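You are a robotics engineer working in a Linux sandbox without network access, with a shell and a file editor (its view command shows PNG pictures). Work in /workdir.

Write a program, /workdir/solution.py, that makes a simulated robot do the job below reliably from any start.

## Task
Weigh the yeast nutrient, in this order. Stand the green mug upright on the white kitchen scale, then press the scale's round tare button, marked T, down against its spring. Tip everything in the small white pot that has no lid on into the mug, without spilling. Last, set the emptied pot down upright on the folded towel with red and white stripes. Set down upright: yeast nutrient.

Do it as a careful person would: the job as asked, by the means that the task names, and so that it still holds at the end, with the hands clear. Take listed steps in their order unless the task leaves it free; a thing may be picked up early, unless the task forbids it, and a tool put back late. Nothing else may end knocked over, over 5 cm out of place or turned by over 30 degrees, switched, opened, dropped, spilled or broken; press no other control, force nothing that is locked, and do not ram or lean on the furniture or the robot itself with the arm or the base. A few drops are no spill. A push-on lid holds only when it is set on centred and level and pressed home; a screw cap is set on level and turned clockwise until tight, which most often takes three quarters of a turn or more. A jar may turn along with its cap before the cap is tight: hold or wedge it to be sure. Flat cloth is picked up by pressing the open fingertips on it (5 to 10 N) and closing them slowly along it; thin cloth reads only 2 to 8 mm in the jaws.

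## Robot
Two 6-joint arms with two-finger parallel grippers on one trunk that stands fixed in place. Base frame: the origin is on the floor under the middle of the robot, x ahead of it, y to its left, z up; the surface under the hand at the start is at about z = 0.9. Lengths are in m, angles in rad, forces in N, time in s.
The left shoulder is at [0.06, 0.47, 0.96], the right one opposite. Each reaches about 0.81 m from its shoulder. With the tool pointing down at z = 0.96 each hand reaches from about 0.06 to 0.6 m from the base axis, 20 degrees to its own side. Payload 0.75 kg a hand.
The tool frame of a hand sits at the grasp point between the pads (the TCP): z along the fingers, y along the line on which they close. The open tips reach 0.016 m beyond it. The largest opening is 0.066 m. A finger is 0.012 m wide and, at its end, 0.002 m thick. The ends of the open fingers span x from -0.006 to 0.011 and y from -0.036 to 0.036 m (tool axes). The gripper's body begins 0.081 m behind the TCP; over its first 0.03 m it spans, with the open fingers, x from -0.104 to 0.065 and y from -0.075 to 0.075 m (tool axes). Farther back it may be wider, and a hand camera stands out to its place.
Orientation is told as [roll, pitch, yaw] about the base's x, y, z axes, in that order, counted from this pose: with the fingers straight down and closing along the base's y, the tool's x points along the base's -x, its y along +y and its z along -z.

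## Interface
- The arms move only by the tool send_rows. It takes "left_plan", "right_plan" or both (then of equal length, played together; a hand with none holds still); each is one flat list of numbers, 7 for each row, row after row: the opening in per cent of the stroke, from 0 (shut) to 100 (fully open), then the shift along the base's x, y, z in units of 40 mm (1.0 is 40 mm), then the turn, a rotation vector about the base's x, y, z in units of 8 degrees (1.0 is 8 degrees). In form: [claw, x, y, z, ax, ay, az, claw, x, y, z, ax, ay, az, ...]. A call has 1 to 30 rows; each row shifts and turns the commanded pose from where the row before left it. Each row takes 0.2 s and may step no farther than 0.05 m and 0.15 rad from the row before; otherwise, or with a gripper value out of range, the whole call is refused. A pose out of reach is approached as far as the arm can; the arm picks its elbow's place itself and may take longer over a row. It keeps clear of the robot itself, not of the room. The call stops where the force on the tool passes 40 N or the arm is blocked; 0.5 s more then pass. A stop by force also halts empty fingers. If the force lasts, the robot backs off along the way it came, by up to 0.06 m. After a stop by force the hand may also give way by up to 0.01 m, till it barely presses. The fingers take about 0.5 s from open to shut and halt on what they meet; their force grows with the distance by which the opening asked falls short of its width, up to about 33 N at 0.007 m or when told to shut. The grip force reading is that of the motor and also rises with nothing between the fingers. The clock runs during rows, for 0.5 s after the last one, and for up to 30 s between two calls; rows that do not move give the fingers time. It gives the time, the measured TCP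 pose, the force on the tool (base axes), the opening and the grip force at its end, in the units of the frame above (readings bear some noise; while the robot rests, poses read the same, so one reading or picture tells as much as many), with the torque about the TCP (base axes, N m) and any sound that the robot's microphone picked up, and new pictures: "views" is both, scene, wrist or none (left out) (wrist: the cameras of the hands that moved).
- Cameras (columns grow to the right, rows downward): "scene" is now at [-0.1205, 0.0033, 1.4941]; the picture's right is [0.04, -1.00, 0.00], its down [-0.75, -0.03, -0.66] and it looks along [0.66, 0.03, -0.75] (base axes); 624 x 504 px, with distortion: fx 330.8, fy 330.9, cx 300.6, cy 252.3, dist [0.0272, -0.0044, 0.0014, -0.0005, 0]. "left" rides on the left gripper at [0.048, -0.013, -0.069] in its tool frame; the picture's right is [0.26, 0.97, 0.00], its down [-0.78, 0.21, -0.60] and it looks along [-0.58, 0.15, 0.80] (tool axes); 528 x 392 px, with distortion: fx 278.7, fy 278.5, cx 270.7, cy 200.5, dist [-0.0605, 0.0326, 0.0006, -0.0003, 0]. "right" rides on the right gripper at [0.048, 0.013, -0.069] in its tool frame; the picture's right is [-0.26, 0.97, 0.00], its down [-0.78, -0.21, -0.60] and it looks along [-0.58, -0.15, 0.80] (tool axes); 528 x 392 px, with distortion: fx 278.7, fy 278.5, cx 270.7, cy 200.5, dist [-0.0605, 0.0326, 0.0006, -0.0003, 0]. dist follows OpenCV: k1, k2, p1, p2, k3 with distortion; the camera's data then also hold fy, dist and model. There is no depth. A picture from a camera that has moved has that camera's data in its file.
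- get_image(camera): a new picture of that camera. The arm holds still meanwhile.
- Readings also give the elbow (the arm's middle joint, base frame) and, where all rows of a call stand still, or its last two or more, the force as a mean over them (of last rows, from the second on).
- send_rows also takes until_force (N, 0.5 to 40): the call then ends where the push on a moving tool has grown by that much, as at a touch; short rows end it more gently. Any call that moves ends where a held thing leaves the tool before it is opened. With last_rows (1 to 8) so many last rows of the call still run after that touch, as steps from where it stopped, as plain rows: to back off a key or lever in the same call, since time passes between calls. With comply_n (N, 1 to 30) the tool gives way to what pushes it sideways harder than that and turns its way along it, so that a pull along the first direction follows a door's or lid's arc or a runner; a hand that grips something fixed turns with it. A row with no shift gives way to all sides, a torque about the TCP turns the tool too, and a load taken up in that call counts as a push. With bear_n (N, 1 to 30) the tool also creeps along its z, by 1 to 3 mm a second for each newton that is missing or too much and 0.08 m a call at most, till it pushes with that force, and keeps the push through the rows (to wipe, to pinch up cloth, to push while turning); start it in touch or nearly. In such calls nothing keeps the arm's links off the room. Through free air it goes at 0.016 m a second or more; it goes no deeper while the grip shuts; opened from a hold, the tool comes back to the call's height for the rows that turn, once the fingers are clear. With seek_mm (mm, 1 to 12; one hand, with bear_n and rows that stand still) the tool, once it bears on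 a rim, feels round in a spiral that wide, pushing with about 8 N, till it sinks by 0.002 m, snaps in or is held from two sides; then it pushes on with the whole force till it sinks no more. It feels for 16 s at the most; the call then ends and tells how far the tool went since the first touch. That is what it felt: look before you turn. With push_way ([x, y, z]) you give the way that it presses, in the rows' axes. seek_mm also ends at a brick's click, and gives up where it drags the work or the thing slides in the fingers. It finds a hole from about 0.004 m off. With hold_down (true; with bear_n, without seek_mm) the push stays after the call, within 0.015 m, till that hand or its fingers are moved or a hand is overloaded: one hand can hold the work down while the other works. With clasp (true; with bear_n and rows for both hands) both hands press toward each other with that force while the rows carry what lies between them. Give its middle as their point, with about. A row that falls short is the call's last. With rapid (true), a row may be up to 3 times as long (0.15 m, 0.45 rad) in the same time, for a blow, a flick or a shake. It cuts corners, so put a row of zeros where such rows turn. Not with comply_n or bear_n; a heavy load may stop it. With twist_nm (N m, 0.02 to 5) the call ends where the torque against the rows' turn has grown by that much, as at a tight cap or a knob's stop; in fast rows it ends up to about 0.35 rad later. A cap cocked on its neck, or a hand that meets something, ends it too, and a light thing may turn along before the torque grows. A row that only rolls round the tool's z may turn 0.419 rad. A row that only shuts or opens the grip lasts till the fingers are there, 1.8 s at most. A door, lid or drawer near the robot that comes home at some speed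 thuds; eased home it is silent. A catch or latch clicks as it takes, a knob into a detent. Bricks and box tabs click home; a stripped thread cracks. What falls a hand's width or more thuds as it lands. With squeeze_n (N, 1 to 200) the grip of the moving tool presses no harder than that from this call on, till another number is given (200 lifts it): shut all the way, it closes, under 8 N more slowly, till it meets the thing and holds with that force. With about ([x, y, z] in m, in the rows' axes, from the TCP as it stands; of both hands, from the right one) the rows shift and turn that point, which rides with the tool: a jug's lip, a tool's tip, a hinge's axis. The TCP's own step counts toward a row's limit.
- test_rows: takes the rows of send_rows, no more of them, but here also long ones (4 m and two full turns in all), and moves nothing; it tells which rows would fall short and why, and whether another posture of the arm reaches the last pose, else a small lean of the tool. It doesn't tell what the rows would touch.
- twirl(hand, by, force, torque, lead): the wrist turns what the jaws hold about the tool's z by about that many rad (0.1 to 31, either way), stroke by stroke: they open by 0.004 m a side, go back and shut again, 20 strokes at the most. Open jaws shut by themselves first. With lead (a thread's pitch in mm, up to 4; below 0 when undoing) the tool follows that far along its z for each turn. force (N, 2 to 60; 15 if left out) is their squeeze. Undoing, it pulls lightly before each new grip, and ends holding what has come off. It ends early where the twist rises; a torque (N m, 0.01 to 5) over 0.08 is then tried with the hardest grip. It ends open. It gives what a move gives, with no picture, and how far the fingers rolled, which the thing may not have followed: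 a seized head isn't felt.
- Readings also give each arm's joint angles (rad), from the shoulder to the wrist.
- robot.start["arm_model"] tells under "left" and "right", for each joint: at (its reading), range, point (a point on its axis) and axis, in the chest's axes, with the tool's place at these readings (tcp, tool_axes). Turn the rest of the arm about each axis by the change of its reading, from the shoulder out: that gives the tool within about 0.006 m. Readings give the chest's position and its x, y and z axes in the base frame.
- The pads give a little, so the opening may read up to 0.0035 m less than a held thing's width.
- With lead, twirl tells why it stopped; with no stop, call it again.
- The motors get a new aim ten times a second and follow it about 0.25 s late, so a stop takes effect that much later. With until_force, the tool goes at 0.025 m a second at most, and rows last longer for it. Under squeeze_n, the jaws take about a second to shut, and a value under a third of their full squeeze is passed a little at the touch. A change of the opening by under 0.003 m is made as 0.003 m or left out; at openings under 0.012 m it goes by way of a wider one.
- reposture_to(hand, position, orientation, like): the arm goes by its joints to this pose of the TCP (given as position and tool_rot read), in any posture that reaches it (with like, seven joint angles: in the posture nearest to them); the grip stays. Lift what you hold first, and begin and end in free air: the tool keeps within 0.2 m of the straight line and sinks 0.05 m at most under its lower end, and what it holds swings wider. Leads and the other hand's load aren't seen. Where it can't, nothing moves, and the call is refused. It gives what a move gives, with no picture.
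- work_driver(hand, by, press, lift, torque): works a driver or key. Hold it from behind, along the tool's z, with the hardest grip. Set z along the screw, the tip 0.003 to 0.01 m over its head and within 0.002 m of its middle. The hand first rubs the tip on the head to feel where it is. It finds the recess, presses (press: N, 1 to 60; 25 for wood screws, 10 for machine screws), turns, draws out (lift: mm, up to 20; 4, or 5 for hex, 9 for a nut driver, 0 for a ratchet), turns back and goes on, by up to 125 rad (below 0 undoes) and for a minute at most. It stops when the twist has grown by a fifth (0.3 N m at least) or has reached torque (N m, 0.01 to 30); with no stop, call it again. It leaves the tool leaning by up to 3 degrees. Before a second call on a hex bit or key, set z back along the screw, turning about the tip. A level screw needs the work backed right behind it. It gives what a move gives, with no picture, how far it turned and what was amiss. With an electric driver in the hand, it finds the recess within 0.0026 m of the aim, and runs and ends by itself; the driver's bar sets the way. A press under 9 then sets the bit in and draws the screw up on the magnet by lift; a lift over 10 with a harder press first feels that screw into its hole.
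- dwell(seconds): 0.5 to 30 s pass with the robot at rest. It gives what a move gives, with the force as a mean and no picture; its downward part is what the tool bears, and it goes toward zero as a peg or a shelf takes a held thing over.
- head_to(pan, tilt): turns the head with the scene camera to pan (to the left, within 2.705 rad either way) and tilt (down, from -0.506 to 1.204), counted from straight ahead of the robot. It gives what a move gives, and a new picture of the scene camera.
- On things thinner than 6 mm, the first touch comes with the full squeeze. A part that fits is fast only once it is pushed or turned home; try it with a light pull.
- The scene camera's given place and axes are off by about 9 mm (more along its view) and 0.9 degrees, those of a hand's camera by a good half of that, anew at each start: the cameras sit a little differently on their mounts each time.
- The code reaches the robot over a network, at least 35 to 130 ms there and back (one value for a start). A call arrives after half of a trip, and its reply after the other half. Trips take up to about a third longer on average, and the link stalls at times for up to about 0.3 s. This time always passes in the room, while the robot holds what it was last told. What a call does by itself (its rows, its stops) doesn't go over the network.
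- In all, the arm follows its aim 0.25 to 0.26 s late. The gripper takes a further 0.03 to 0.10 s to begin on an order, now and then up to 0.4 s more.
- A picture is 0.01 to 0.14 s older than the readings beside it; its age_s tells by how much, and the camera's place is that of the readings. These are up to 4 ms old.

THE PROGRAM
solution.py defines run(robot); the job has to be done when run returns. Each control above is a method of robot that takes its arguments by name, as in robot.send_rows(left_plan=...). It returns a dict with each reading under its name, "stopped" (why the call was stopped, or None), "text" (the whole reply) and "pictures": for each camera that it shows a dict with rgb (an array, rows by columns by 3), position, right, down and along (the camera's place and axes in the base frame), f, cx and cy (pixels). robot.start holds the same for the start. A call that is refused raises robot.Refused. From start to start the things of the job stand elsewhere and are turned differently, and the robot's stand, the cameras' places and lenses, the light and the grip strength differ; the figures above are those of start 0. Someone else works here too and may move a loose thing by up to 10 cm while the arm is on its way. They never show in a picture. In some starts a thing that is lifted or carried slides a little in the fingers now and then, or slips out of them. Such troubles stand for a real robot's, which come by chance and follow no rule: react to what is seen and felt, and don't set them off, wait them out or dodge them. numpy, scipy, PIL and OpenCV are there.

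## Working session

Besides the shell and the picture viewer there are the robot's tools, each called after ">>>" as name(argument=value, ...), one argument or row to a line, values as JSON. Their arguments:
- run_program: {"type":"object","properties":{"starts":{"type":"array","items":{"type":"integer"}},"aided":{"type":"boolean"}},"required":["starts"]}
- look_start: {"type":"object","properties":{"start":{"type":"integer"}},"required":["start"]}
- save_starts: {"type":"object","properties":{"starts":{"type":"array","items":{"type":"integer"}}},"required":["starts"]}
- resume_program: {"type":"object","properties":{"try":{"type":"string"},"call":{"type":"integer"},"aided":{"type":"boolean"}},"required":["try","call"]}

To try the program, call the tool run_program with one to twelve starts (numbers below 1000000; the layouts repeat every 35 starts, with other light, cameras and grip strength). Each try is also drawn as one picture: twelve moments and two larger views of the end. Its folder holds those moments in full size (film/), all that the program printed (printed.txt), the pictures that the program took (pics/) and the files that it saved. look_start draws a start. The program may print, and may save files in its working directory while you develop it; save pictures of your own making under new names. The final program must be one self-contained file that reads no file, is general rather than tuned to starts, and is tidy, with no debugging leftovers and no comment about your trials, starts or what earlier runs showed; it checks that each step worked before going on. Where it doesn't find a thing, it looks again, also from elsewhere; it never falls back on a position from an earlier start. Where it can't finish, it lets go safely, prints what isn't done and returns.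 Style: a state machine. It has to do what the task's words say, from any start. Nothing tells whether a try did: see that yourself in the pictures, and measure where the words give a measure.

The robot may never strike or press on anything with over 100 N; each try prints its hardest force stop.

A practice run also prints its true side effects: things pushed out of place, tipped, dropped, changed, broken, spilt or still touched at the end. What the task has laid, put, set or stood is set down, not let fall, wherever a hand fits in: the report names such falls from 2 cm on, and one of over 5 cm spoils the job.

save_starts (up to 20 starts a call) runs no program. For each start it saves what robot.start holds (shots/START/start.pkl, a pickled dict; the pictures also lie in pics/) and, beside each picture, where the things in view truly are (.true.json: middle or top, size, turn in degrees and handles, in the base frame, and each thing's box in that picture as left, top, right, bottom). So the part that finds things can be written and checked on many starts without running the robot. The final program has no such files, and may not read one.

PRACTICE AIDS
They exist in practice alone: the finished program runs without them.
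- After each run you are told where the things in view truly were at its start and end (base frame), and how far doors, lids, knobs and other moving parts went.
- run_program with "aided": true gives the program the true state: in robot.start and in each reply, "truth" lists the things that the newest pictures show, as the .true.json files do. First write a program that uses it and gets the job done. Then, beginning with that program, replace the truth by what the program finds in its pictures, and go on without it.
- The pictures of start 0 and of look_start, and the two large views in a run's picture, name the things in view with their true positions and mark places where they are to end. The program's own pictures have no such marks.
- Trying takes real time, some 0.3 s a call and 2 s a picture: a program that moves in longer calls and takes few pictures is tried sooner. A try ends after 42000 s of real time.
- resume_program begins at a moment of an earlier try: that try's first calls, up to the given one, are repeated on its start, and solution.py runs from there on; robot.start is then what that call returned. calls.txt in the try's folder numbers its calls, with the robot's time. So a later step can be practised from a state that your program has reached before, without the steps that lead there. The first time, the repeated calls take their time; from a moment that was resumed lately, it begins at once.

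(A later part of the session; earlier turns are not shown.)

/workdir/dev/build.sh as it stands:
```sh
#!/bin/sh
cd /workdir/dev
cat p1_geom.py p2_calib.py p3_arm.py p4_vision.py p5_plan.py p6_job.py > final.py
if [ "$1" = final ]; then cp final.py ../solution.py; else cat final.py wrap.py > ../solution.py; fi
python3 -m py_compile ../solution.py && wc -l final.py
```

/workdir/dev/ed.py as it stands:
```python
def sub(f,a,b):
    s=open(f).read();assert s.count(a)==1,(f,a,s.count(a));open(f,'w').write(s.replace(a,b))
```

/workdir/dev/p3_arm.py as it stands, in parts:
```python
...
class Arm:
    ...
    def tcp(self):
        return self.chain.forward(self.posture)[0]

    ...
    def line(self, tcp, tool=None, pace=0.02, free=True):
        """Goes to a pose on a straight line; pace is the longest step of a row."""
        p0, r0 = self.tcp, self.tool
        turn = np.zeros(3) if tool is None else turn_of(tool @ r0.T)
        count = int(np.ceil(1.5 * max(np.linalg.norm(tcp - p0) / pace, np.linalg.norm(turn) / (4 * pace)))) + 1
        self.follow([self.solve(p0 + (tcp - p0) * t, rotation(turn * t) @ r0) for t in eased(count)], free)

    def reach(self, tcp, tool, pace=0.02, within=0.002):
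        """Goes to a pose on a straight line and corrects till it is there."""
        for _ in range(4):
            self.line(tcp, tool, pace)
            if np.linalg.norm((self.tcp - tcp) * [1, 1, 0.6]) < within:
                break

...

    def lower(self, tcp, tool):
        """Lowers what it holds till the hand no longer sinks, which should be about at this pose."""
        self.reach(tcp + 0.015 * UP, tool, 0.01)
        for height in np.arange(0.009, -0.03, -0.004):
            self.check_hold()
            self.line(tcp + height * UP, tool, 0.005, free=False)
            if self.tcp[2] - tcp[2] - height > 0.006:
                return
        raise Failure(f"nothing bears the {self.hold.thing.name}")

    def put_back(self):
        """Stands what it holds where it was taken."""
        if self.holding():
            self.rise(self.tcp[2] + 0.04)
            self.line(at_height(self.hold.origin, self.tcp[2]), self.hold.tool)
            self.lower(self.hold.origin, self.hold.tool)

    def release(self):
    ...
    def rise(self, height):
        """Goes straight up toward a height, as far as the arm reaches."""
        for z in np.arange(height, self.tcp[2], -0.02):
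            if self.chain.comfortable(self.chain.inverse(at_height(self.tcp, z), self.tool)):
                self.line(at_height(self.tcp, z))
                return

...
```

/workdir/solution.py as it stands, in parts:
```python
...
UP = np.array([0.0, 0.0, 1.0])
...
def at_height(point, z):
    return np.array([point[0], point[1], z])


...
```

```bash
cd /workdir/runs; for r in 01[4-8]_*; do echo -n "$r: "; grep "hold l" $r/trace.txt | awk '{printf "%s ", $5}' | cut -c1-90; echo; done; grep -n -B6 -A3 "row 10 (right hand): the held" 017_start2/trace.txt | cut -c1-170 | head -30; ls -d *_start2 *_start4
```

```text
014_start10: 0.0058 0.0058 0.0058 0.0058 0.0058 0.0058 0.0058 0.0058 0.0054 

014_start11: 0.0063 0.0063 0.0063 0.0063 0.0063 0.0063 0.0063 0.0063 

014_start14: 0.007 0.007 0.007 0.007 0.007 0.0067 0.0067 0.0067 0.007 

014_start15: 0.005 0.005 0.005 0.005 0.005 0.005 0.005 0.005 0.005 

014_start16: 0.0051 0.005 0.005 0.005 0.005 0.005 0.005 0.005 

014_start17: 0.0073 0.0063 0.0063 0.0063 0.0063 0.0063 0.0063 

014_start18: 0.0059 0.0062 0.0062 0.0062 0.0062 0.0059 0.0059 0.0059 

014_start20: 0.0082 0.0082 0.0082 0.0082 0.0082 0.0082 0.0082 0.0082 

014_start22: 0.0074 0.0068 0.0068 0.0067 0.0067 0.0067 0.0067 

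014_start7: 0.0056 0.0056 0.0052 0.0052 

015_start21: 0.008 0.0076 0.0076 0.0076 0.0076 0.0076 0.0076 

015_start22: 0.0077 0.0072 0.0072 0.007 0.007 0.007 0.007 

015_start23: 0.007 0.007 0.007 0.007 0.007 0.007 0.007 0.007 

015_start24: 0.0068 0.0036 0.0036 0.0036 

015_start25: 0.0059 0.0059 0.0059 0.0059 0.0059 0.0059 0.0059 0.0059 

015_start26: 0.0065 0.0057 0.0057 0.0057 0.0051 0.0051 0.0051 0.0049 

015_start27: 0.0064 0.0056 0.0055 0.0055 0.0055 0.0055 0.0055 0.0055 

015_start28: 0.0055 0.0048 0.0048 0.0048 0.0048 0.0048 0.0048 0.0048 

015_start29: 0.0041 0.0041 0.0041 0.0041 0.0041 0.0041 0.0041 0.0041 

015_start30: 0.0075 0.0069 0.0069 0.0069 0.0069 0.0069 0.0069 0.0069 

015_start31: 0.0084 0.0058 0.0058 0.0058 0.0058 0.0058 0.0056 

015_start32: 0.0071 0.0071 0.0071 0.0071 0.0071 0.0071 0.0071 0.0071 

016_start33: 0.0057 0.0057 0.0057 0.0057 0.0057 0.0057 0.0057 0.0057 0.0057 

016_start39: 0.0042 0.0044 0.0044 0.0044 0.0044 0.0044 

017_start0: 0.0069 0.0 0.0069 0.0069 0.0069 0.0069 0.0069 0.0069 0.0069 0.0069 

017_start1: 0.0069 0.0069 0.0036 0.0069 0.0069 0.0069 0.0069 0.0069 0.0069 0.0069 0.0069 

017_start2: 0.0062 0.0062 0.0035 0.0069 0.0069 0.0069 0.0069 0.0069 0.0069 0.0069 0.0069 0.0069 

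017_start3: 0.0068 0.0068 0.0068 0.0068 0.0068 0.0068 0.0068 0.0068 

017_start5: 0.0069 0.0069 0.0069 0.0069 0.0069 0.0069 0.0069 0.0067 0.0067 

017_start6: 0.0058 0.0058 0.0058 0.0058 0.0058 0.0058 0.0058 0.0058 

017_start8: 0.0071 0.0071 0.0071 0.0071 0.0071 0.0071 0.0071 0.0071 

017_start9: 0.005 0.0046 0.0046 0.0046 0.0046 0.0046 0.0043 0.0066 0.0066 0.0066 0.0066 0.0066 0.0066 

018_start12: 0.0092 0.0072 0.0072 0.0072 0.0072 0.0072 0.007 

018_start3: 0.0068 0.0068 0.0068 0.0068 0.0068 0.0068 0.0068 0.0068 

018_start34: 0.0057 0.0057 0.0057 0.0057 0.0057 0.0057 0.0057 0.0057 0.0057 0.0057 

018_start4: 0.0046 0.0038 

83-  #108 t=234.0 r line [ 0.3147 -0.0247  0.932 ] err [-0.4  0.3 -0.1] rot 0.3 F [-6.8, -11.3, 4.2] w 0.0659 q [ 1.22  0.26  2.03 -1.79  0.41  2.04]
84-    shown open white pot v36 0.57
85-    hold r #110 w 0.0468 gf 14.3
86-  #111 t=239.9 r line [ 0.3143 -0.024   0.9622] err [ 0.4  0.6 -0.4] rot 0.0 F [-1.0, 2.0, -9.6] w 0.0468 q [ 1.22  0.2   2.   -1.59  0.4   1.82]
87-    hold r #111 w 0.0468 gf 14.7
88-== pour #111 t=239.9
89:  #112 t=243.7 send_rows STOP=stopped in row 10 (right hand): the held thing left the tool; the commanded pose is now the measured one ['stopped in row 10 (right hand)
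90-  #112 t=243.7 r line [ 0.3146 -0.0234  1.0607] err [ 1.  -1.4  1.6] rot 0.0 F [0.4, -1.3, -0.8] w 0.0 q [ 1.21  0.05  1.82 -0.97  0.5   1.14]
91:  FAIL the right arm stopped: stopped in row 10 (right hand): the held thing left the tool; the commanded pose is now the measured one
92-== clear_hands #112 t=243.7
93-  #116 t=253.1 r line [ 0.2731 -0.0598  1.0974] err [-0.7  0.3 -1.7] rot 0.0 F [6.0, 14.1, -0.4] w 0.0659 q [ 1.3  -0.12  1.92 -0.93  0.62  1.12]
94-  #117 t=254.5 r line [ 0.2724 -0.0595  1.1   ] err [-0.4 -0.9 -0.9] rot 0.0 F [2.9, 0.9, -9.5] w 0.0659 q [ 1.31 -0.13  1.91 -0.92  0.63  1.1 ]
008_start2
012_start2
012_start4
013_start4
017_start2
018_start4
```

```bash
cd /workdir/dev; cat p1_geom.py
```

```text
from collections import Counter, namedtuple

import cv2
import numpy as np
from scipy.spatial.transform import Rotation

# ---------------------------------------------------------------- geometry

COUNTER = 0.9
UP = np.array([0.0, 0.0, 1.0])
rad = np.radians


def rotation(vector):
    return Rotation.from_rotvec(np.asarray(vector, float)).as_matrix()


def turn_of(matrix):
    return Rotation.from_matrix(matrix).as_rotvec()


def about_y(angle):
    c, s = np.cos(angle), np.sin(angle)
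    return np.array([[c, 0, s], [0, 1, 0], [-s, 0, c]])


def about_z(angle):
    c, s = np.cos(angle), np.sin(angle)
    return np.array([[c, -s, 0], [s, c, 0], [0, 0, 1]])


def wrap(angle):
    return (angle + np.pi) % (2 * np.pi) - np.pi


def ramp(value, low, high):
    return np.clip((value - low) / (high - low), 0, 1)


def unit(vectors):
    return vectors / (np.linalg.norm(vectors, axis=-1, keepdims=True) + 1e-12)


def heading(azimuth):
    return np.stack([np.cos(azimuth), np.sin(azimuth), np.zeros_like(azimuth, float)], -1)


def bearing(vector):
    return float(np.arctan2(vector[1], vector[0]))


def at_height(point, z):
    return np.array([point[0], point[1], z])


def apart(a, b):
    """Distance of two points in the plan."""
    return float(np.hypot(a[0] - b[0], a[1] - b[1]))


def aim(azimuth, pitch, roll=0.0):
    """Tool axes that point along an azimuth, pitched below the horizon and rolled about themselves."""
    return about_z(azimuth) @ about_y(pitch + np.pi / 2) @ about_z(roll)


class Failure(Exception):
    """A step could not be done."""


# ---------------------------------------------------------------- kinematics

class Chain:
    """One arm's links. Joints: waist, shoulder, elbow, forearm roll, wrist pitch, wrist roll."""

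    USED = [0, 1, 3, 4, 5, 6]
    UPPER = np.array([0.0597, 0.0, 0.3])
    FORE, HAND = 0.3, 0.1996

    def __init__(self, side, start):
        model = start["arm_model"][side]
        self.sign = 1 if side == "right" else -1
        self.shoulder = np.array(start["chest position"]) + model["point"][1]
        self.limits = np.array(model["range"])[self.USED]

    def links(self, q):
        """Elbow, wrist and TCP, and the axes of the forearm and the tool."""
        upper = about_z(self.sign * q[0]) @ about_y(q[1])
        fore = upper @ about_y(q[2])
        tool = fore @ about_z(self.sign * q[3]) @ about_y(q[4]) @ about_z(self.sign * q[5])
        elbow = self.shoulder + upper @ self.UPPER
        wrist = elbow + self.FORE * fore[:, 2]
        return elbow, wrist, wrist + self.HAND * tool[:, 2], fore, tool

    def forward(self, q):
        _, _, tcp, _, tool = self.links(q)
        return tcp, tool

    def inverse(self, tcp, tool):
        """Joint angles with the elbow up and the wrist bent the positive way; None if out of reach."""
        wrist = tcp - self.HAND * tool[:, 2] - self.shoulder
        out, upper = np.hypot(wrist[0], wrist[1]), np.linalg.norm(self.UPPER)
        cosine = (wrist @ wrist - upper ** 2 - self.FORE ** 2) / (2 * upper * self.FORE)
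        if abs(cosine) > 1:
            return None
        bend, crank = np.arccos(cosine), np.arctan2(self.UPPER[0], self.UPPER[2])
        lean = np.arctan2(out, wrist[2]) - np.arctan2(self.FORE * np.sin(bend), upper + self.FORE * cosine)
        waist = bearing(wrist)
        m = (about_z(waist) @ about_y(lean + bend)).T @ tool
        return np.array([self.sign * waist, lean - crank, bend + crank,
                         self.sign * np.arctan2(m[1, 2], m[0, 2]), np.arccos(np.clip(m[2, 2], -1, 1)),
                         self.sign * np.arctan2(m[2, 1], -m[2, 0])])

    def comfortable(self, q):
        """Whether a posture keeps off the joints' ends, full stretch and the straight wrist."""
        return (q is not None and q[2] > 0.62 and q[4] > 0.26
                and bool(np.all(q > self.limits[:, 0] + 0.16) and np.all(q < self.limits[:, 1] - 0.16)))

    def give(self, q, load):
        """How far gravity pulls each joint beyond its command, and the half width of its friction band."""
        elbow, wrist, tcp, _, _ = self.links(q)
        out = heading(self.sign * q[0])
        upper, fore, hand = (elbow - self.shoulder) @ out, (wrist - elbow) @ out, (tcp - wrist) @ out
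        shoulder_sag = 0.058 * upper + 0.0445 * fore + 0.009 * hand + 0.003 * load * (upper + fore + hand)
        elbow_sag = 0.024 * fore + 0.038 * hand + 0.005 * load * (fore + hand)
        sag = np.array([0.0, shoulder_sag, elbow_sag, 0.0, 0.0, 0.0])
        band = np.array([0.0026, 0.0074 + 0.54 * abs(shoulder_sag), 0.007, 0.003, 0.004, 0.003])
        return sag, band


def finger_points(opening, side):
    """Points of a finger's hull in the tool's axes."""
    return np.array([[0.003 + edge * (0.006 + 0.35 * min(back, 0.06)), side * (opening / 2 + y), 0.016 - back]
                     for back in np.linspace(0, 0.09, 10) for edge in (-1, 1) for y in (0, 0.003 + 0.35 * back)])


def box_points(low, high, counts):
    spans = [np.linspace(*span) for span in zip(low, high, counts)]
    return np.stack(np.meshgrid(*spans), -1).reshape(-1, len(spans))


BODY_POINTS = np.vstack([box_points((-0.104, -0.075, -0.111), (0.065, 0.075, -0.081), (12, 11, 2)),
                         box_points((0.03, -0.03, -0.081), (0.062, 0.03, -0.064), (3, 5, 2)),
                         box_points((-0.04, -0.04, -0.2), (0.04, 0.04, -0.13), (3, 3, 3))])


def hand_points(opening):
    return np.vstack([finger_points(opening, 1), finger_points(opening, -1), BODY_POINTS])


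# ---------------------------------------------------------------- pictures

class View:
    """A picture with its lens, its place and its axes (columns: right, down, along)."""

    def __init__(self, picture):
        self.rgb = np.ascontiguousarray(picture["rgb"])
        self.focal = np.array([picture["f"], picture.get("fy", picture["f"])], float)
        self.centre = np.array([picture["cx"], picture["cy"]], float)
        self.dist = np.array(picture.get("dist", np.zeros(5)), float)
        self.place = np.array(picture["position"], float)
        self.axes = Rotation.from_matrix(
            np.array([picture["right"], picture["down"], picture["along"]], float).T).as_matrix()
        self.hidden = np.zeros(self.rgb.shape[:2], np.uint8)
        self.tones = {}

    def tone(self, name, blur):
        """How white, green, red or plain (free of colour) each pixel is."""
        key = name, round(blur, 1)
        if key not in self.tones:
            r, g, b = cv2.GaussianBlur(self.rgb.astype(np.float32), (0, 0), 0.5).transpose(2, 0, 1)
            if name == "white":
                image = np.log(np.minimum(np.minimum(r, g), b) + 8) / 0.8
            elif name == "green":
                image = ramp((g - np.maximum(r, b)) / (g + 10), 0.08, 0.3)
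            elif name == "red":
                image = ramp((r - np.maximum(g, b)) / (r + 10), 0.2, 0.45)
            else:
                tint = np.log((np.stack([r, b], -1) + 10) / (g[..., None] + 10))
                image = 1 - ramp(np.linalg.norm(tint - np.median(tint, (0, 1)), axis=-1), 0.15, 0.4)
            self.tones[key] = cv2.GaussianBlur(image.astype(np.float32), (0, 0), max(key[1], 0.3))
        return self.tones[key]

    def grain(self):
        """Which way edges run at each pixel, however faint: cosine and sine of twice the angle."""
        image = cv2.GaussianBlur(np.log(self.rgb.astype(np.float32) + 15), (0, 0), 1.2)
        gu, gv = (cv2.Sobel(image, -1, *order, scale=1 / 8) for order in ((1, 0), (0, 1)))
        strength = (gu * gu + gv * gv).sum(-1, keepdims=True) + 0.015 ** 2
        return np.stack([(gv * gv - gu * gu).sum(-1), -2 * (gu * gv).sum(-1)], -1) / strength

    def hide(self, points):
        """Marks the part of the picture that a convex body covers."""
        points = points[(points - self.place) @ self.axes[:, 2] > 0.008]
        if len(points) > 2:
            hull = cv2.convexHull(np.clip(self.project(points)[0], -5000, 5000).astype(np.int32))
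            cv2.fillConvexPoly(self.hidden, hull, 1)
            cv2.polylines(self.hidden, [hull], True, 1, 5)

    def project(self, points):
        """Pixels of points of the base frame, and which of them lie in the picture."""
        local = (np.asarray(points, float) - self.place) @ self.axes
        depth = np.maximum(local[..., 2], 0.005)
        x, y = local[..., 0] / depth, local[..., 1] / depth
        r2 = x * x + y * y
        k1, k2, p1, p2, _ = self.dist
        capped = np.minimum(r2, 3.0)
        gain = 1 + capped * (k1 + k2 * capped)
        u = self.focal[0] * (x * gain + 2 * p1 * x * y + p2 * (r2 + 2 * x * x)) + self.centre[0]
        v = self.focal[1] * (y * gain + 2 * p2 * x * y + p1 * (r2 + 2 * y * y)) + self.centre[1]
        rows, columns = self.hidden.shape
        inside = (local[..., 2] > 0.005) & (r2 < 3.0) & (u > 2) & (v > 2) & (u < columns - 3) & (v < rows - 3)
        return np.stack([u, v], -1), inside

    def rays(self, pixels):
        """Directions of pixels in the camera's own axes."""
        lens = np.array([[self.focal[0], 0, self.centre[0]], [0, self.focal[1], self.centre[1]], [0, 0, 1]])
        flat = cv2.undistortPoints(np.asarray(pixels, float).reshape(-1, 1, 2), lens, self.dist)[:, 0]
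        return np.c_[flat, np.ones(len(flat))]

    def sample(self, image, points):
        """Values of an image of this view at points of the base frame, and which of them are seen."""
        pixels, inside = self.project(points)
        flat = np.clip(pixels.reshape(-1, 2), -9, 9999).astype(np.float32)
        count = len(flat)
        table = np.resize(flat, (-(-count // 512), 512, 2))
        values = cv2.remap(image, table, None, cv2.INTER_LINEAR).reshape(-1, *image.shape[2:])[:count]
        hidden = cv2.remap(self.hidden, table, None, cv2.INTER_NEAREST).ravel()[:count]
        return values.reshape(inside.shape + image.shape[2:]), inside & (hidden == 0).reshape(inside.shape)


def plan_grid(low, high, step, z):
    """Points of a level rectangle; the first index runs along x, the second along y."""
    x, y = np.meshgrid(np.arange(low[0], high[0], step), np.arange(low[1], high[1], step), indexing="ij")
    return np.stack([x, y, np.full_like(x, z)], -1)


def meet_plane(place, directions, z):
    return place + directions * ((z - place[..., 2:]) / directions[..., 2:])
```

```bash
cd /workdir/dev; cat p4_vision.py
```

```text
# ---------------------------------------------------------------- things

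Edge = namedtuple("Edge", "tone points outward depth weight either", defaults=(1.0, 1.0, False))
Edge.__doc__ = "A line in a thing's own frame. The tone is stronger on its inner side, unless either side may be."
Found = namedtuple("Found", "place yaw score")
Block = namedtuple("Block", "place radius height yaw half", defaults=(0.0, (0.0, 0.0)))
Block.__doc__ = "An upright obstacle: a rectangle grown by a radius."
Seat = namedtuple("Seat", "foot axes")
Seat.__doc__ = "How the pot sits in the fingers: the middle of its foot and its axes (ahead, left, up), in the tool's."


def beside(points, block):
    """How far points lie outside a block's footprint."""
    local = np.abs((points - block.place) @ about_z(block.yaw))[..., :2] - block.half
    return np.linalg.norm(np.maximum(local, 0), axis=-1) - block.radius


def clearance(points, blocks):
    return min(np.maximum(beside(points, block), points[:, 2] - block.place[2] - block.height).min()
               for block in blocks)


def arc(tone, radius, z, eye, front, outward, **more):
    """The part of a level circle that faces the eye, or the rest; outward is given as (radial, up)."""
    half = np.arccos(np.clip(radius / max(eye[0], 1e-6), -1, 1))
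    angles = np.linspace(-half, half, 14) if front else np.linspace(half, 2 * np.pi - half, 14)
    return Edge(tone, radius * heading(angles) + z * UP, outward[0] * heading(angles) + outward[1] * UP, **more)


def flanks(tone, radius, low, high, eye, **more):
    """The two lines along which an upright cylinder's wall turns out of sight."""
    half = np.arccos(np.clip(radius / max(eye[0], 1e-6), -1, 1))
    heights = np.linspace(low, high, 2 + int((high - low) / 0.004))[:, None]
    return [Edge(tone, radius * heading(a) + heights * UP, heading(a), **more) for a in (half, -half)]


def sides(tone, middle, half, inset, heights, sign=1, **more):
    """The four sides of a rectangle; heights gives the z of the side with a given normal."""
    edges = []
    for k in range(4):
        out, along = heading(k * np.pi / 2), heading((k + 1) * np.pi / 2)
        steps = np.linspace(-1, 1, 12)[:, None] * (half[1 - k % 2] - inset)
        points = at_height(middle, heights(out)) + half[k % 2] * out + steps * along
        edges.append(Edge(tone, points, sign * out, **more))
    return edges


class Thing:
    """A model that is fitted to pictures by its edges. The frame of a round thing turns toward the eye."""

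    name = ""
    period = 0.0
    coarse, fine, contrast, sure = 0.008, 0.0005, 0.7, 0.45

    def edges(self, eye):
        raise NotImplementedError

    def match(self, view, places, yaws, step):
        """How well the picture shows the thing at each pose: 1 is a clear edge all round."""
        toward = view.place - places
        if self.period:
            eye = about_z(-np.median(yaws)) @ np.median(toward, 0)
        else:
            yaws = np.arctan2(toward[:, 1], toward[:, 0])
            eye = np.array([np.median(np.hypot(toward[:, 0], toward[:, 1])), 0, toward[0, 2]])
        pixel = np.linalg.norm(eye) / view.focal[0]
        gap = max(0.9 * step, 1.3 * pixel)
        ahead, left = heading(yaws)[:, None], heading(yaws + np.pi / 2)[:, None]
        total, seen_weight, all_weight = 0.0, 0.0, 0.0
        for edge in self.edges(eye):
            across = np.cross(np.gradient(edge.points, axis=0), UP if self.period else edge.points - eye)
            across = unit(across) * np.sign((across * edge.outward).sum(-1, keepdims=True))
            image = view.tone(edge.tone, 0.4 * min(gap, edge.depth) / pixel)
            (inner, inner_seen), (outer, outer_seen) = (
                view.sample(image, places[:, None] + p[:, :1] * ahead + p[:, 1:2] * left + p[:, 2:] * UP)
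                for p in (edge.points - min(gap, edge.depth) * across, edge.points + gap * across))
            seen = edge.weight * (inner_seen & outer_seen)
            contrast = (seen * np.tanh((inner - outer) / self.contrast)).sum(1)
            total += np.maximum(contrast, -0.7 * contrast) if edge.either else contrast
            seen_weight += seen.sum(1)
            all_weight += edge.weight * len(edge.points)
        return total / np.maximum(seen_weight, 0.4 * all_weight)

    def best(self, view, centre, reach, step, yaws):
        """Poses on a grid round a centre, the best fit first."""
        x, y = (np.arange(-np.ceil(r / step), np.ceil(r / step) + 1) * step for r in np.broadcast_to(reach, 2))
        places = centre + np.stack(np.meshgrid(x, y, 0.0), -1).reshape(-1, 3)
        scores = np.array([self.match(view, places, np.full(len(places), yaw), step) for yaw in yaws])
        for index in np.argsort(-scores.max(0)):
            yield Found(places[index], yaws[scores[:, index].argmax()], float(scores[:, index].max()))

    def candidates(self, view, centre, reach, count, yaw=None):
        """The best separate fits within reach of a centre, and the one at the centre itself, refined."""
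        turn = rad(12)
        if not self.period:
            yaws = [0.0]
        else:
            yaws = np.arange(0, self.period, turn) if yaw is None else yaw + turn * np.arange(-2, 3)
        rough = []
        for found in self.best(view, centre, reach, self.coarse, yaws):
            if all(apart(found.place, other.place) > 4 * self.coarse for other in rough):
                rough.append(found)
                if len(rough) == count:
                    break
        refined = []
        for found in rough + [Found(centre, np.median(yaws), 0.0)]:
            step = self.coarse
            while step > self.fine:
                step /= 2
                yaws = found.yaw + turn * step / self.coarse * np.arange(-2, 3) if self.period else [0.0]
                found = next(self.best(view, found.place, 3 * step, step, yaws))
            score = self.match(view, found.place[None], np.array([found.yaw]), self.coarse / 2)[0]
            refined.append(found._replace(score=float(score)))
        return sorted(refined, key=lambda found: -found.score)

    def find(self, view, centre, reach, yaw=None):
        """The thing's pose within reach of a centre, or None where the picture doesn't show it."""
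        found = self.candidates(view, centre, reach, 2 if np.max(reach) < 0.1 else 4, yaw)[0]
        return found if found.score > self.sure else None

    def shown(self, view, place):
        """How well a picture, which may show little of a round thing, agrees with its being at this place."""
        return self.match(view, place[None], np.zeros(1), 0.006)[0]


class Mug(Thing):
    name = "green mug"
    RADIUS, HEIGHT, HANDLE = 0.039, 0.095, 0.078
    YAWS = rad(np.arange(0, 360, 5))
    sure, certain, steepest = 0.35, 0.45, 70

    def edges(self, eye):
        return flanks("green", self.RADIUS, 0.008, self.HEIGHT - 0.004, eye) + [
            arc("green", self.RADIUS - 0.002, 0.001, eye, True, (1, -1)),
            arc("green", self.RADIUS - 0.001, self.HEIGHT, eye, True, (-1, 1), weight=2.0)]

    def handle(self, view, place):
        """Evidence for the handle at each of YAWS; it is nil where the mug itself would hide it."""
        loop = np.linspace(-1.2, 1.2, 12)[:, None]
        points = (place + heading(self.YAWS)[:, None] * (0.04 + 0.032 * np.cos(loop))
                  + (0.052 + 0.028 * np.sin(loop)) * UP)
        green, seen = view.sample(view.tone("green", 0.5), points)
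        ring = place + 1.1 * self.RADIUS * heading(self.YAWS)
        outline = view.project(np.vstack([ring, ring + self.HEIGHT * UP]))[0]
        body = np.zeros_like(view.hidden)
        cv2.fillConvexPoly(body, cv2.convexHull(np.clip(outline, -5000, 5000).astype(np.int32)), 1)
        return ((green - 0.3) * (seen & (view.sample(body, points)[0] == 0))).sum(1)

    def blocks(self, place):
        """The room that it takes with its handle pointing any way."""
        return [Block(place, self.RADIUS, self.HEIGHT), Block(place, self.HANDLE - 0.01, self.HEIGHT - 0.005),
                Block(place, self.HANDLE, self.HEIGHT - 0.018)]


class Pot(Thing):
    name = "open white pot"
    RADIUS, NECK, MOUTH, HEIGHT = 0.024, 0.0202, 0.0188, 0.06
    coarse, contrast, sure, certain, steepest = 0.004, 0.35, 0.4, 0.65, 90

    def edges(self, eye):
        edges = (flanks("white", self.RADIUS, 0.003, 0.04, eye, either=True)
                 + [arc("white", self.RADIUS - 0.001, 0.001, eye, True, (1, -1)),
                    arc("white", self.NECK, self.HEIGHT, eye, eye[2] < self.HEIGHT, (0, 1), depth=0.001, either=True)])
        if eye[2] - self.HEIGHT > 0.3 * eye[0]:
            return edges + [arc("white", self.MOUTH, self.HEIGHT, eye, True, (-1, 1), weight=2.0),
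                            arc("white", self.MOUTH, self.HEIGHT, eye, False, (-1, -1), depth=0.001)]
        return edges + flanks("white", self.NECK, 0.049, 0.059, eye, either=True)

    def match(self, view, places, yaws, step):
        """What is coloured all over is not the pot."""
        inside = box_points((-0.01, -0.01, 0.012), (0.01, 0.01, 0.056), (2, 2, 4))
        plain, _ = view.sample(view.tone("plain", 0.5), places[:, None] + inside)
        return super().match(view, places, yaws, step) * ramp(plain.mean(1), 0.3, 0.8)

    def seat(self, view, tcp, tool, meant):
        """Fits its outline, near the seat that was meant, in the holding hand's picture; None if that is unclear."""
        middle = self.HEIGHT / 2 * UP
        origin, axes = tcp + tool @ (meant.foot + meant.axes @ middle), tool @ meant.axes
        facing = about_z(bearing((view.place - origin) @ axes))
        eye = (view.place - origin) @ axes @ facing + middle
        edges = (flanks("white", self.RADIUS, 0.002, 0.04, eye) + flanks("white", self.NECK, 0.051, 0.059, eye)
                 + [arc("white", self.RADIUS - 0.0005, 0.0005, eye, True, (1, -1)),
                    arc("white", self.NECK, self.HEIGHT, eye, True, (0, 1))])
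        lines = [(edge.points - middle) @ facing.T for edge in edges]
        du, dv = unit(np.vstack([np.gradient(view.project(origin + line @ axes.T)[0], axis=0) for line in lines])).T
        ways, grain = np.c_[du * du - dv * dv, 2 * du * dv], view.grain()
        best = np.zeros((1, 4))
        for step, counts, keep in ((0.002, [10, 1, 12, 6], 8), (0.001, [2, 1, 1, 2], 3), (0.0005, [2, 2, 2, 2], 1)):
            nudges = box_points(np.negative(counts), counts, 2 * np.array(counts) + 1) * step * [1, 1, 1, 30]
            slides = (best[:, None] + nudges).reshape(-1, 4)
            points = np.vstack(lines) @ rotation(slides[:, 3:] * [0, -1, 0]) + slides[:, None, :3]
            found, _ = view.sample(cv2.GaussianBlur(grain, (0, 0), 1500 * step), origin + points @ axes.T)
            scores = (found * ways).sum(-1).mean(1)
            best = slides[np.argsort(-scores)[:keep]]
        if scores.max() < 0.45:
            return None
        shift, lean = best[0, :3], about_y(best[0, 3])
        return Seat(meant.foot + meant.axes @ (middle + shift - lean @ middle), meant.axes @ lean)


class Scale(Thing):
    """Its frame lies under the middle of the pan, with x pointing away from the display."""

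    name = "kitchen scale"
    HEIGHT, MIDDLE, HALF = 0.018, np.array([-0.018, 0.0, 0.0]), (0.11, 0.085)
    DISPLAY, BUTTON = np.array([-0.104, 0.0, 0.018]), np.array([-0.104, -0.055, 0.021])
    period, coarse, fine = 2 * np.pi, 0.016, 0.001

    def edges(self, eye):
        def outline_height(out):
            return 0.004 if (eye - self.MIDDLE) @ out > np.abs(out[:2]) @ self.HALF else self.HEIGHT - 0.001

        rim = heading(np.linspace(0, 2 * np.pi, 12, endpoint=False))
        return (sides("white", self.MIDDLE, self.HALF, 0.02, outline_height)
                + sides("white", self.DISPLAY, (0.012, 0.03), 0.002, lambda _: self.HEIGHT, -1, depth=0.004, weight=0.3)
                + [Edge("white", self.BUTTON - 0.002 * UP + 0.009 * rim, -rim, depth=0.004)])

    def point(self, scale, local):
        return scale.place + local @ about_z(scale.yaw).T

    def block(self, scale):
        return Block(self.point(scale, self.MIDDLE), 0.02, self.HEIGHT, scale.yaw, np.array(self.HALF) - 0.02)

    def ink(self, view, scale):
        """The display's figures, dark as 1, at 0.5 mm a cell; None where it is out of sight."""
        cells = plan_grid((-0.012, -0.03), (0.012, 0.03), 0.0005, 0.0) + self.DISPLAY
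        grey, seen = view.sample(view.rgb[..., 1].astype(np.float32), self.point(scale, cells))
        if seen.mean() < 0.97:
            return None
        grey = cv2.GaussianBlur(grey, (0, 0), 1.0)
        paper = cv2.morphologyEx(grey, cv2.MORPH_CLOSE, np.ones((21, 21)))
        dark = (1 - grey / (paper + 1))[6:-6, 5:-5]
        return np.clip(dark / max(np.percentile(dark, 97), 0.2), 0, 1)

    @staticmethod
    def figures(ink):
        """How many figures stand before the unit."""
        columns = np.flatnonzero((ink > 0.6).sum(0) > 3)
        return 0 if len(columns) == 0 else int(round((np.ptp(columns) * 0.0005 - 0.0185) / 0.01))

    @staticmethod
    def change(ink, other):
        """How much two readings differ where they differ most, once they are laid on each other."""
        scores = cv2.matchTemplate(ink, other[4:-4, 4:-4], cv2.TM_SQDIFF)
        row, column = np.unravel_index(scores.argmin(), scores.shape)
        aligned = np.roll(ink, (4 - row, 4 - column), (0, 1))
        return float(cv2.blur(np.abs(aligned - other)[4:-4, 4:-4], (7, 7)).max())


class Button(Thing):
    name = "tare button"
    coarse, fine = 0.003, 0.0004

    def edges(self, eye):
        return [arc("white", 0.009, -0.003, eye, True, (-1, 1), depth=0.003),
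                arc("white", 0.009, 0.0, eye, False, (-1, -1), depth=0.003)]


class Towel(Thing):
    name = "striped towel"
    HEIGHT, HALF = 0.017, (0.076, 0.076)
    period, coarse, fine, sure = np.pi / 2, 0.02, 0.005, 0.35

    def edges(self, eye):
        return sides("red", np.zeros(3), self.HALF, 0.012, lambda _: 0.003)

    def match(self, view, places, yaws, step):
        """The stripes are blurred into one tone."""
        return super().match(view, places, yaws, max(step, 0.015))

    def block(self, towel):
        return Block(towel.place, 0.0, self.HEIGHT, towel.yaw, self.HALF)


MUG, POT, SCALE, BUTTON, TOWEL = Mug(), Pot(), Scale(), Button(), Towel()
```

```bash
cd /workdir/dev; cat ed.py; cat > e12.py <<'EOF'
from ed import sub
sub('p3_arm.py','''    def lower(self, tcp, tool):
        """Lowers what it holds till the hand no longer sinks, which should be about at this pose."""
        self.reach(tcp + 0.015 * UP, tool, 0.01)
        for height in np.arange(0.009, -0.03, -0.004):
''','''    def lower(self, tcp, tool, doubt=0.015):
        """Lowers what it holds till the hand no longer sinks, which should be at this pose or up to doubt above it."""
        self.reach(tcp + doubt * UP, tool, 0.01)
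        for height in np.arange(doubt - 0.006, -0.03, -0.004):
''')
sub('p3_arm.py','''            self.rise(self.tcp[2] + 0.04)
            self.line(at_height(self.hold.origin, self.tcp[2]), self.hold.tool)
            self.lower(self.hold.origin, self.hold.tool)
''','''            self.rise(self.tcp[2] + 0.04)
            self.line(at_height(self.hold.origin, self.tcp[2]), self.hold.tool)
            self.lower(self.hold.origin, self.hold.tool, 0.045)
''')
EOF
python3 e12.py && ./build.sh && grep -n "doubt" ../solution.py | head
```

```text
def sub(f,a,b):
    s=open(f).read();assert s.count(a)==1,(f,a,s.count(a));open(f,'w').write(s.replace(a,b))
1282 final.py
481:    def lower(self, tcp, tool, doubt=0.015):
482:        """Lowers what it holds till the hand no longer sinks, which should be at this pose or up to doubt above it."""
483:        self.reach(tcp + doubt * UP, tool, 0.01)
484:        for height in np.arange(doubt - 0.006, -0.03, -0.004):
```

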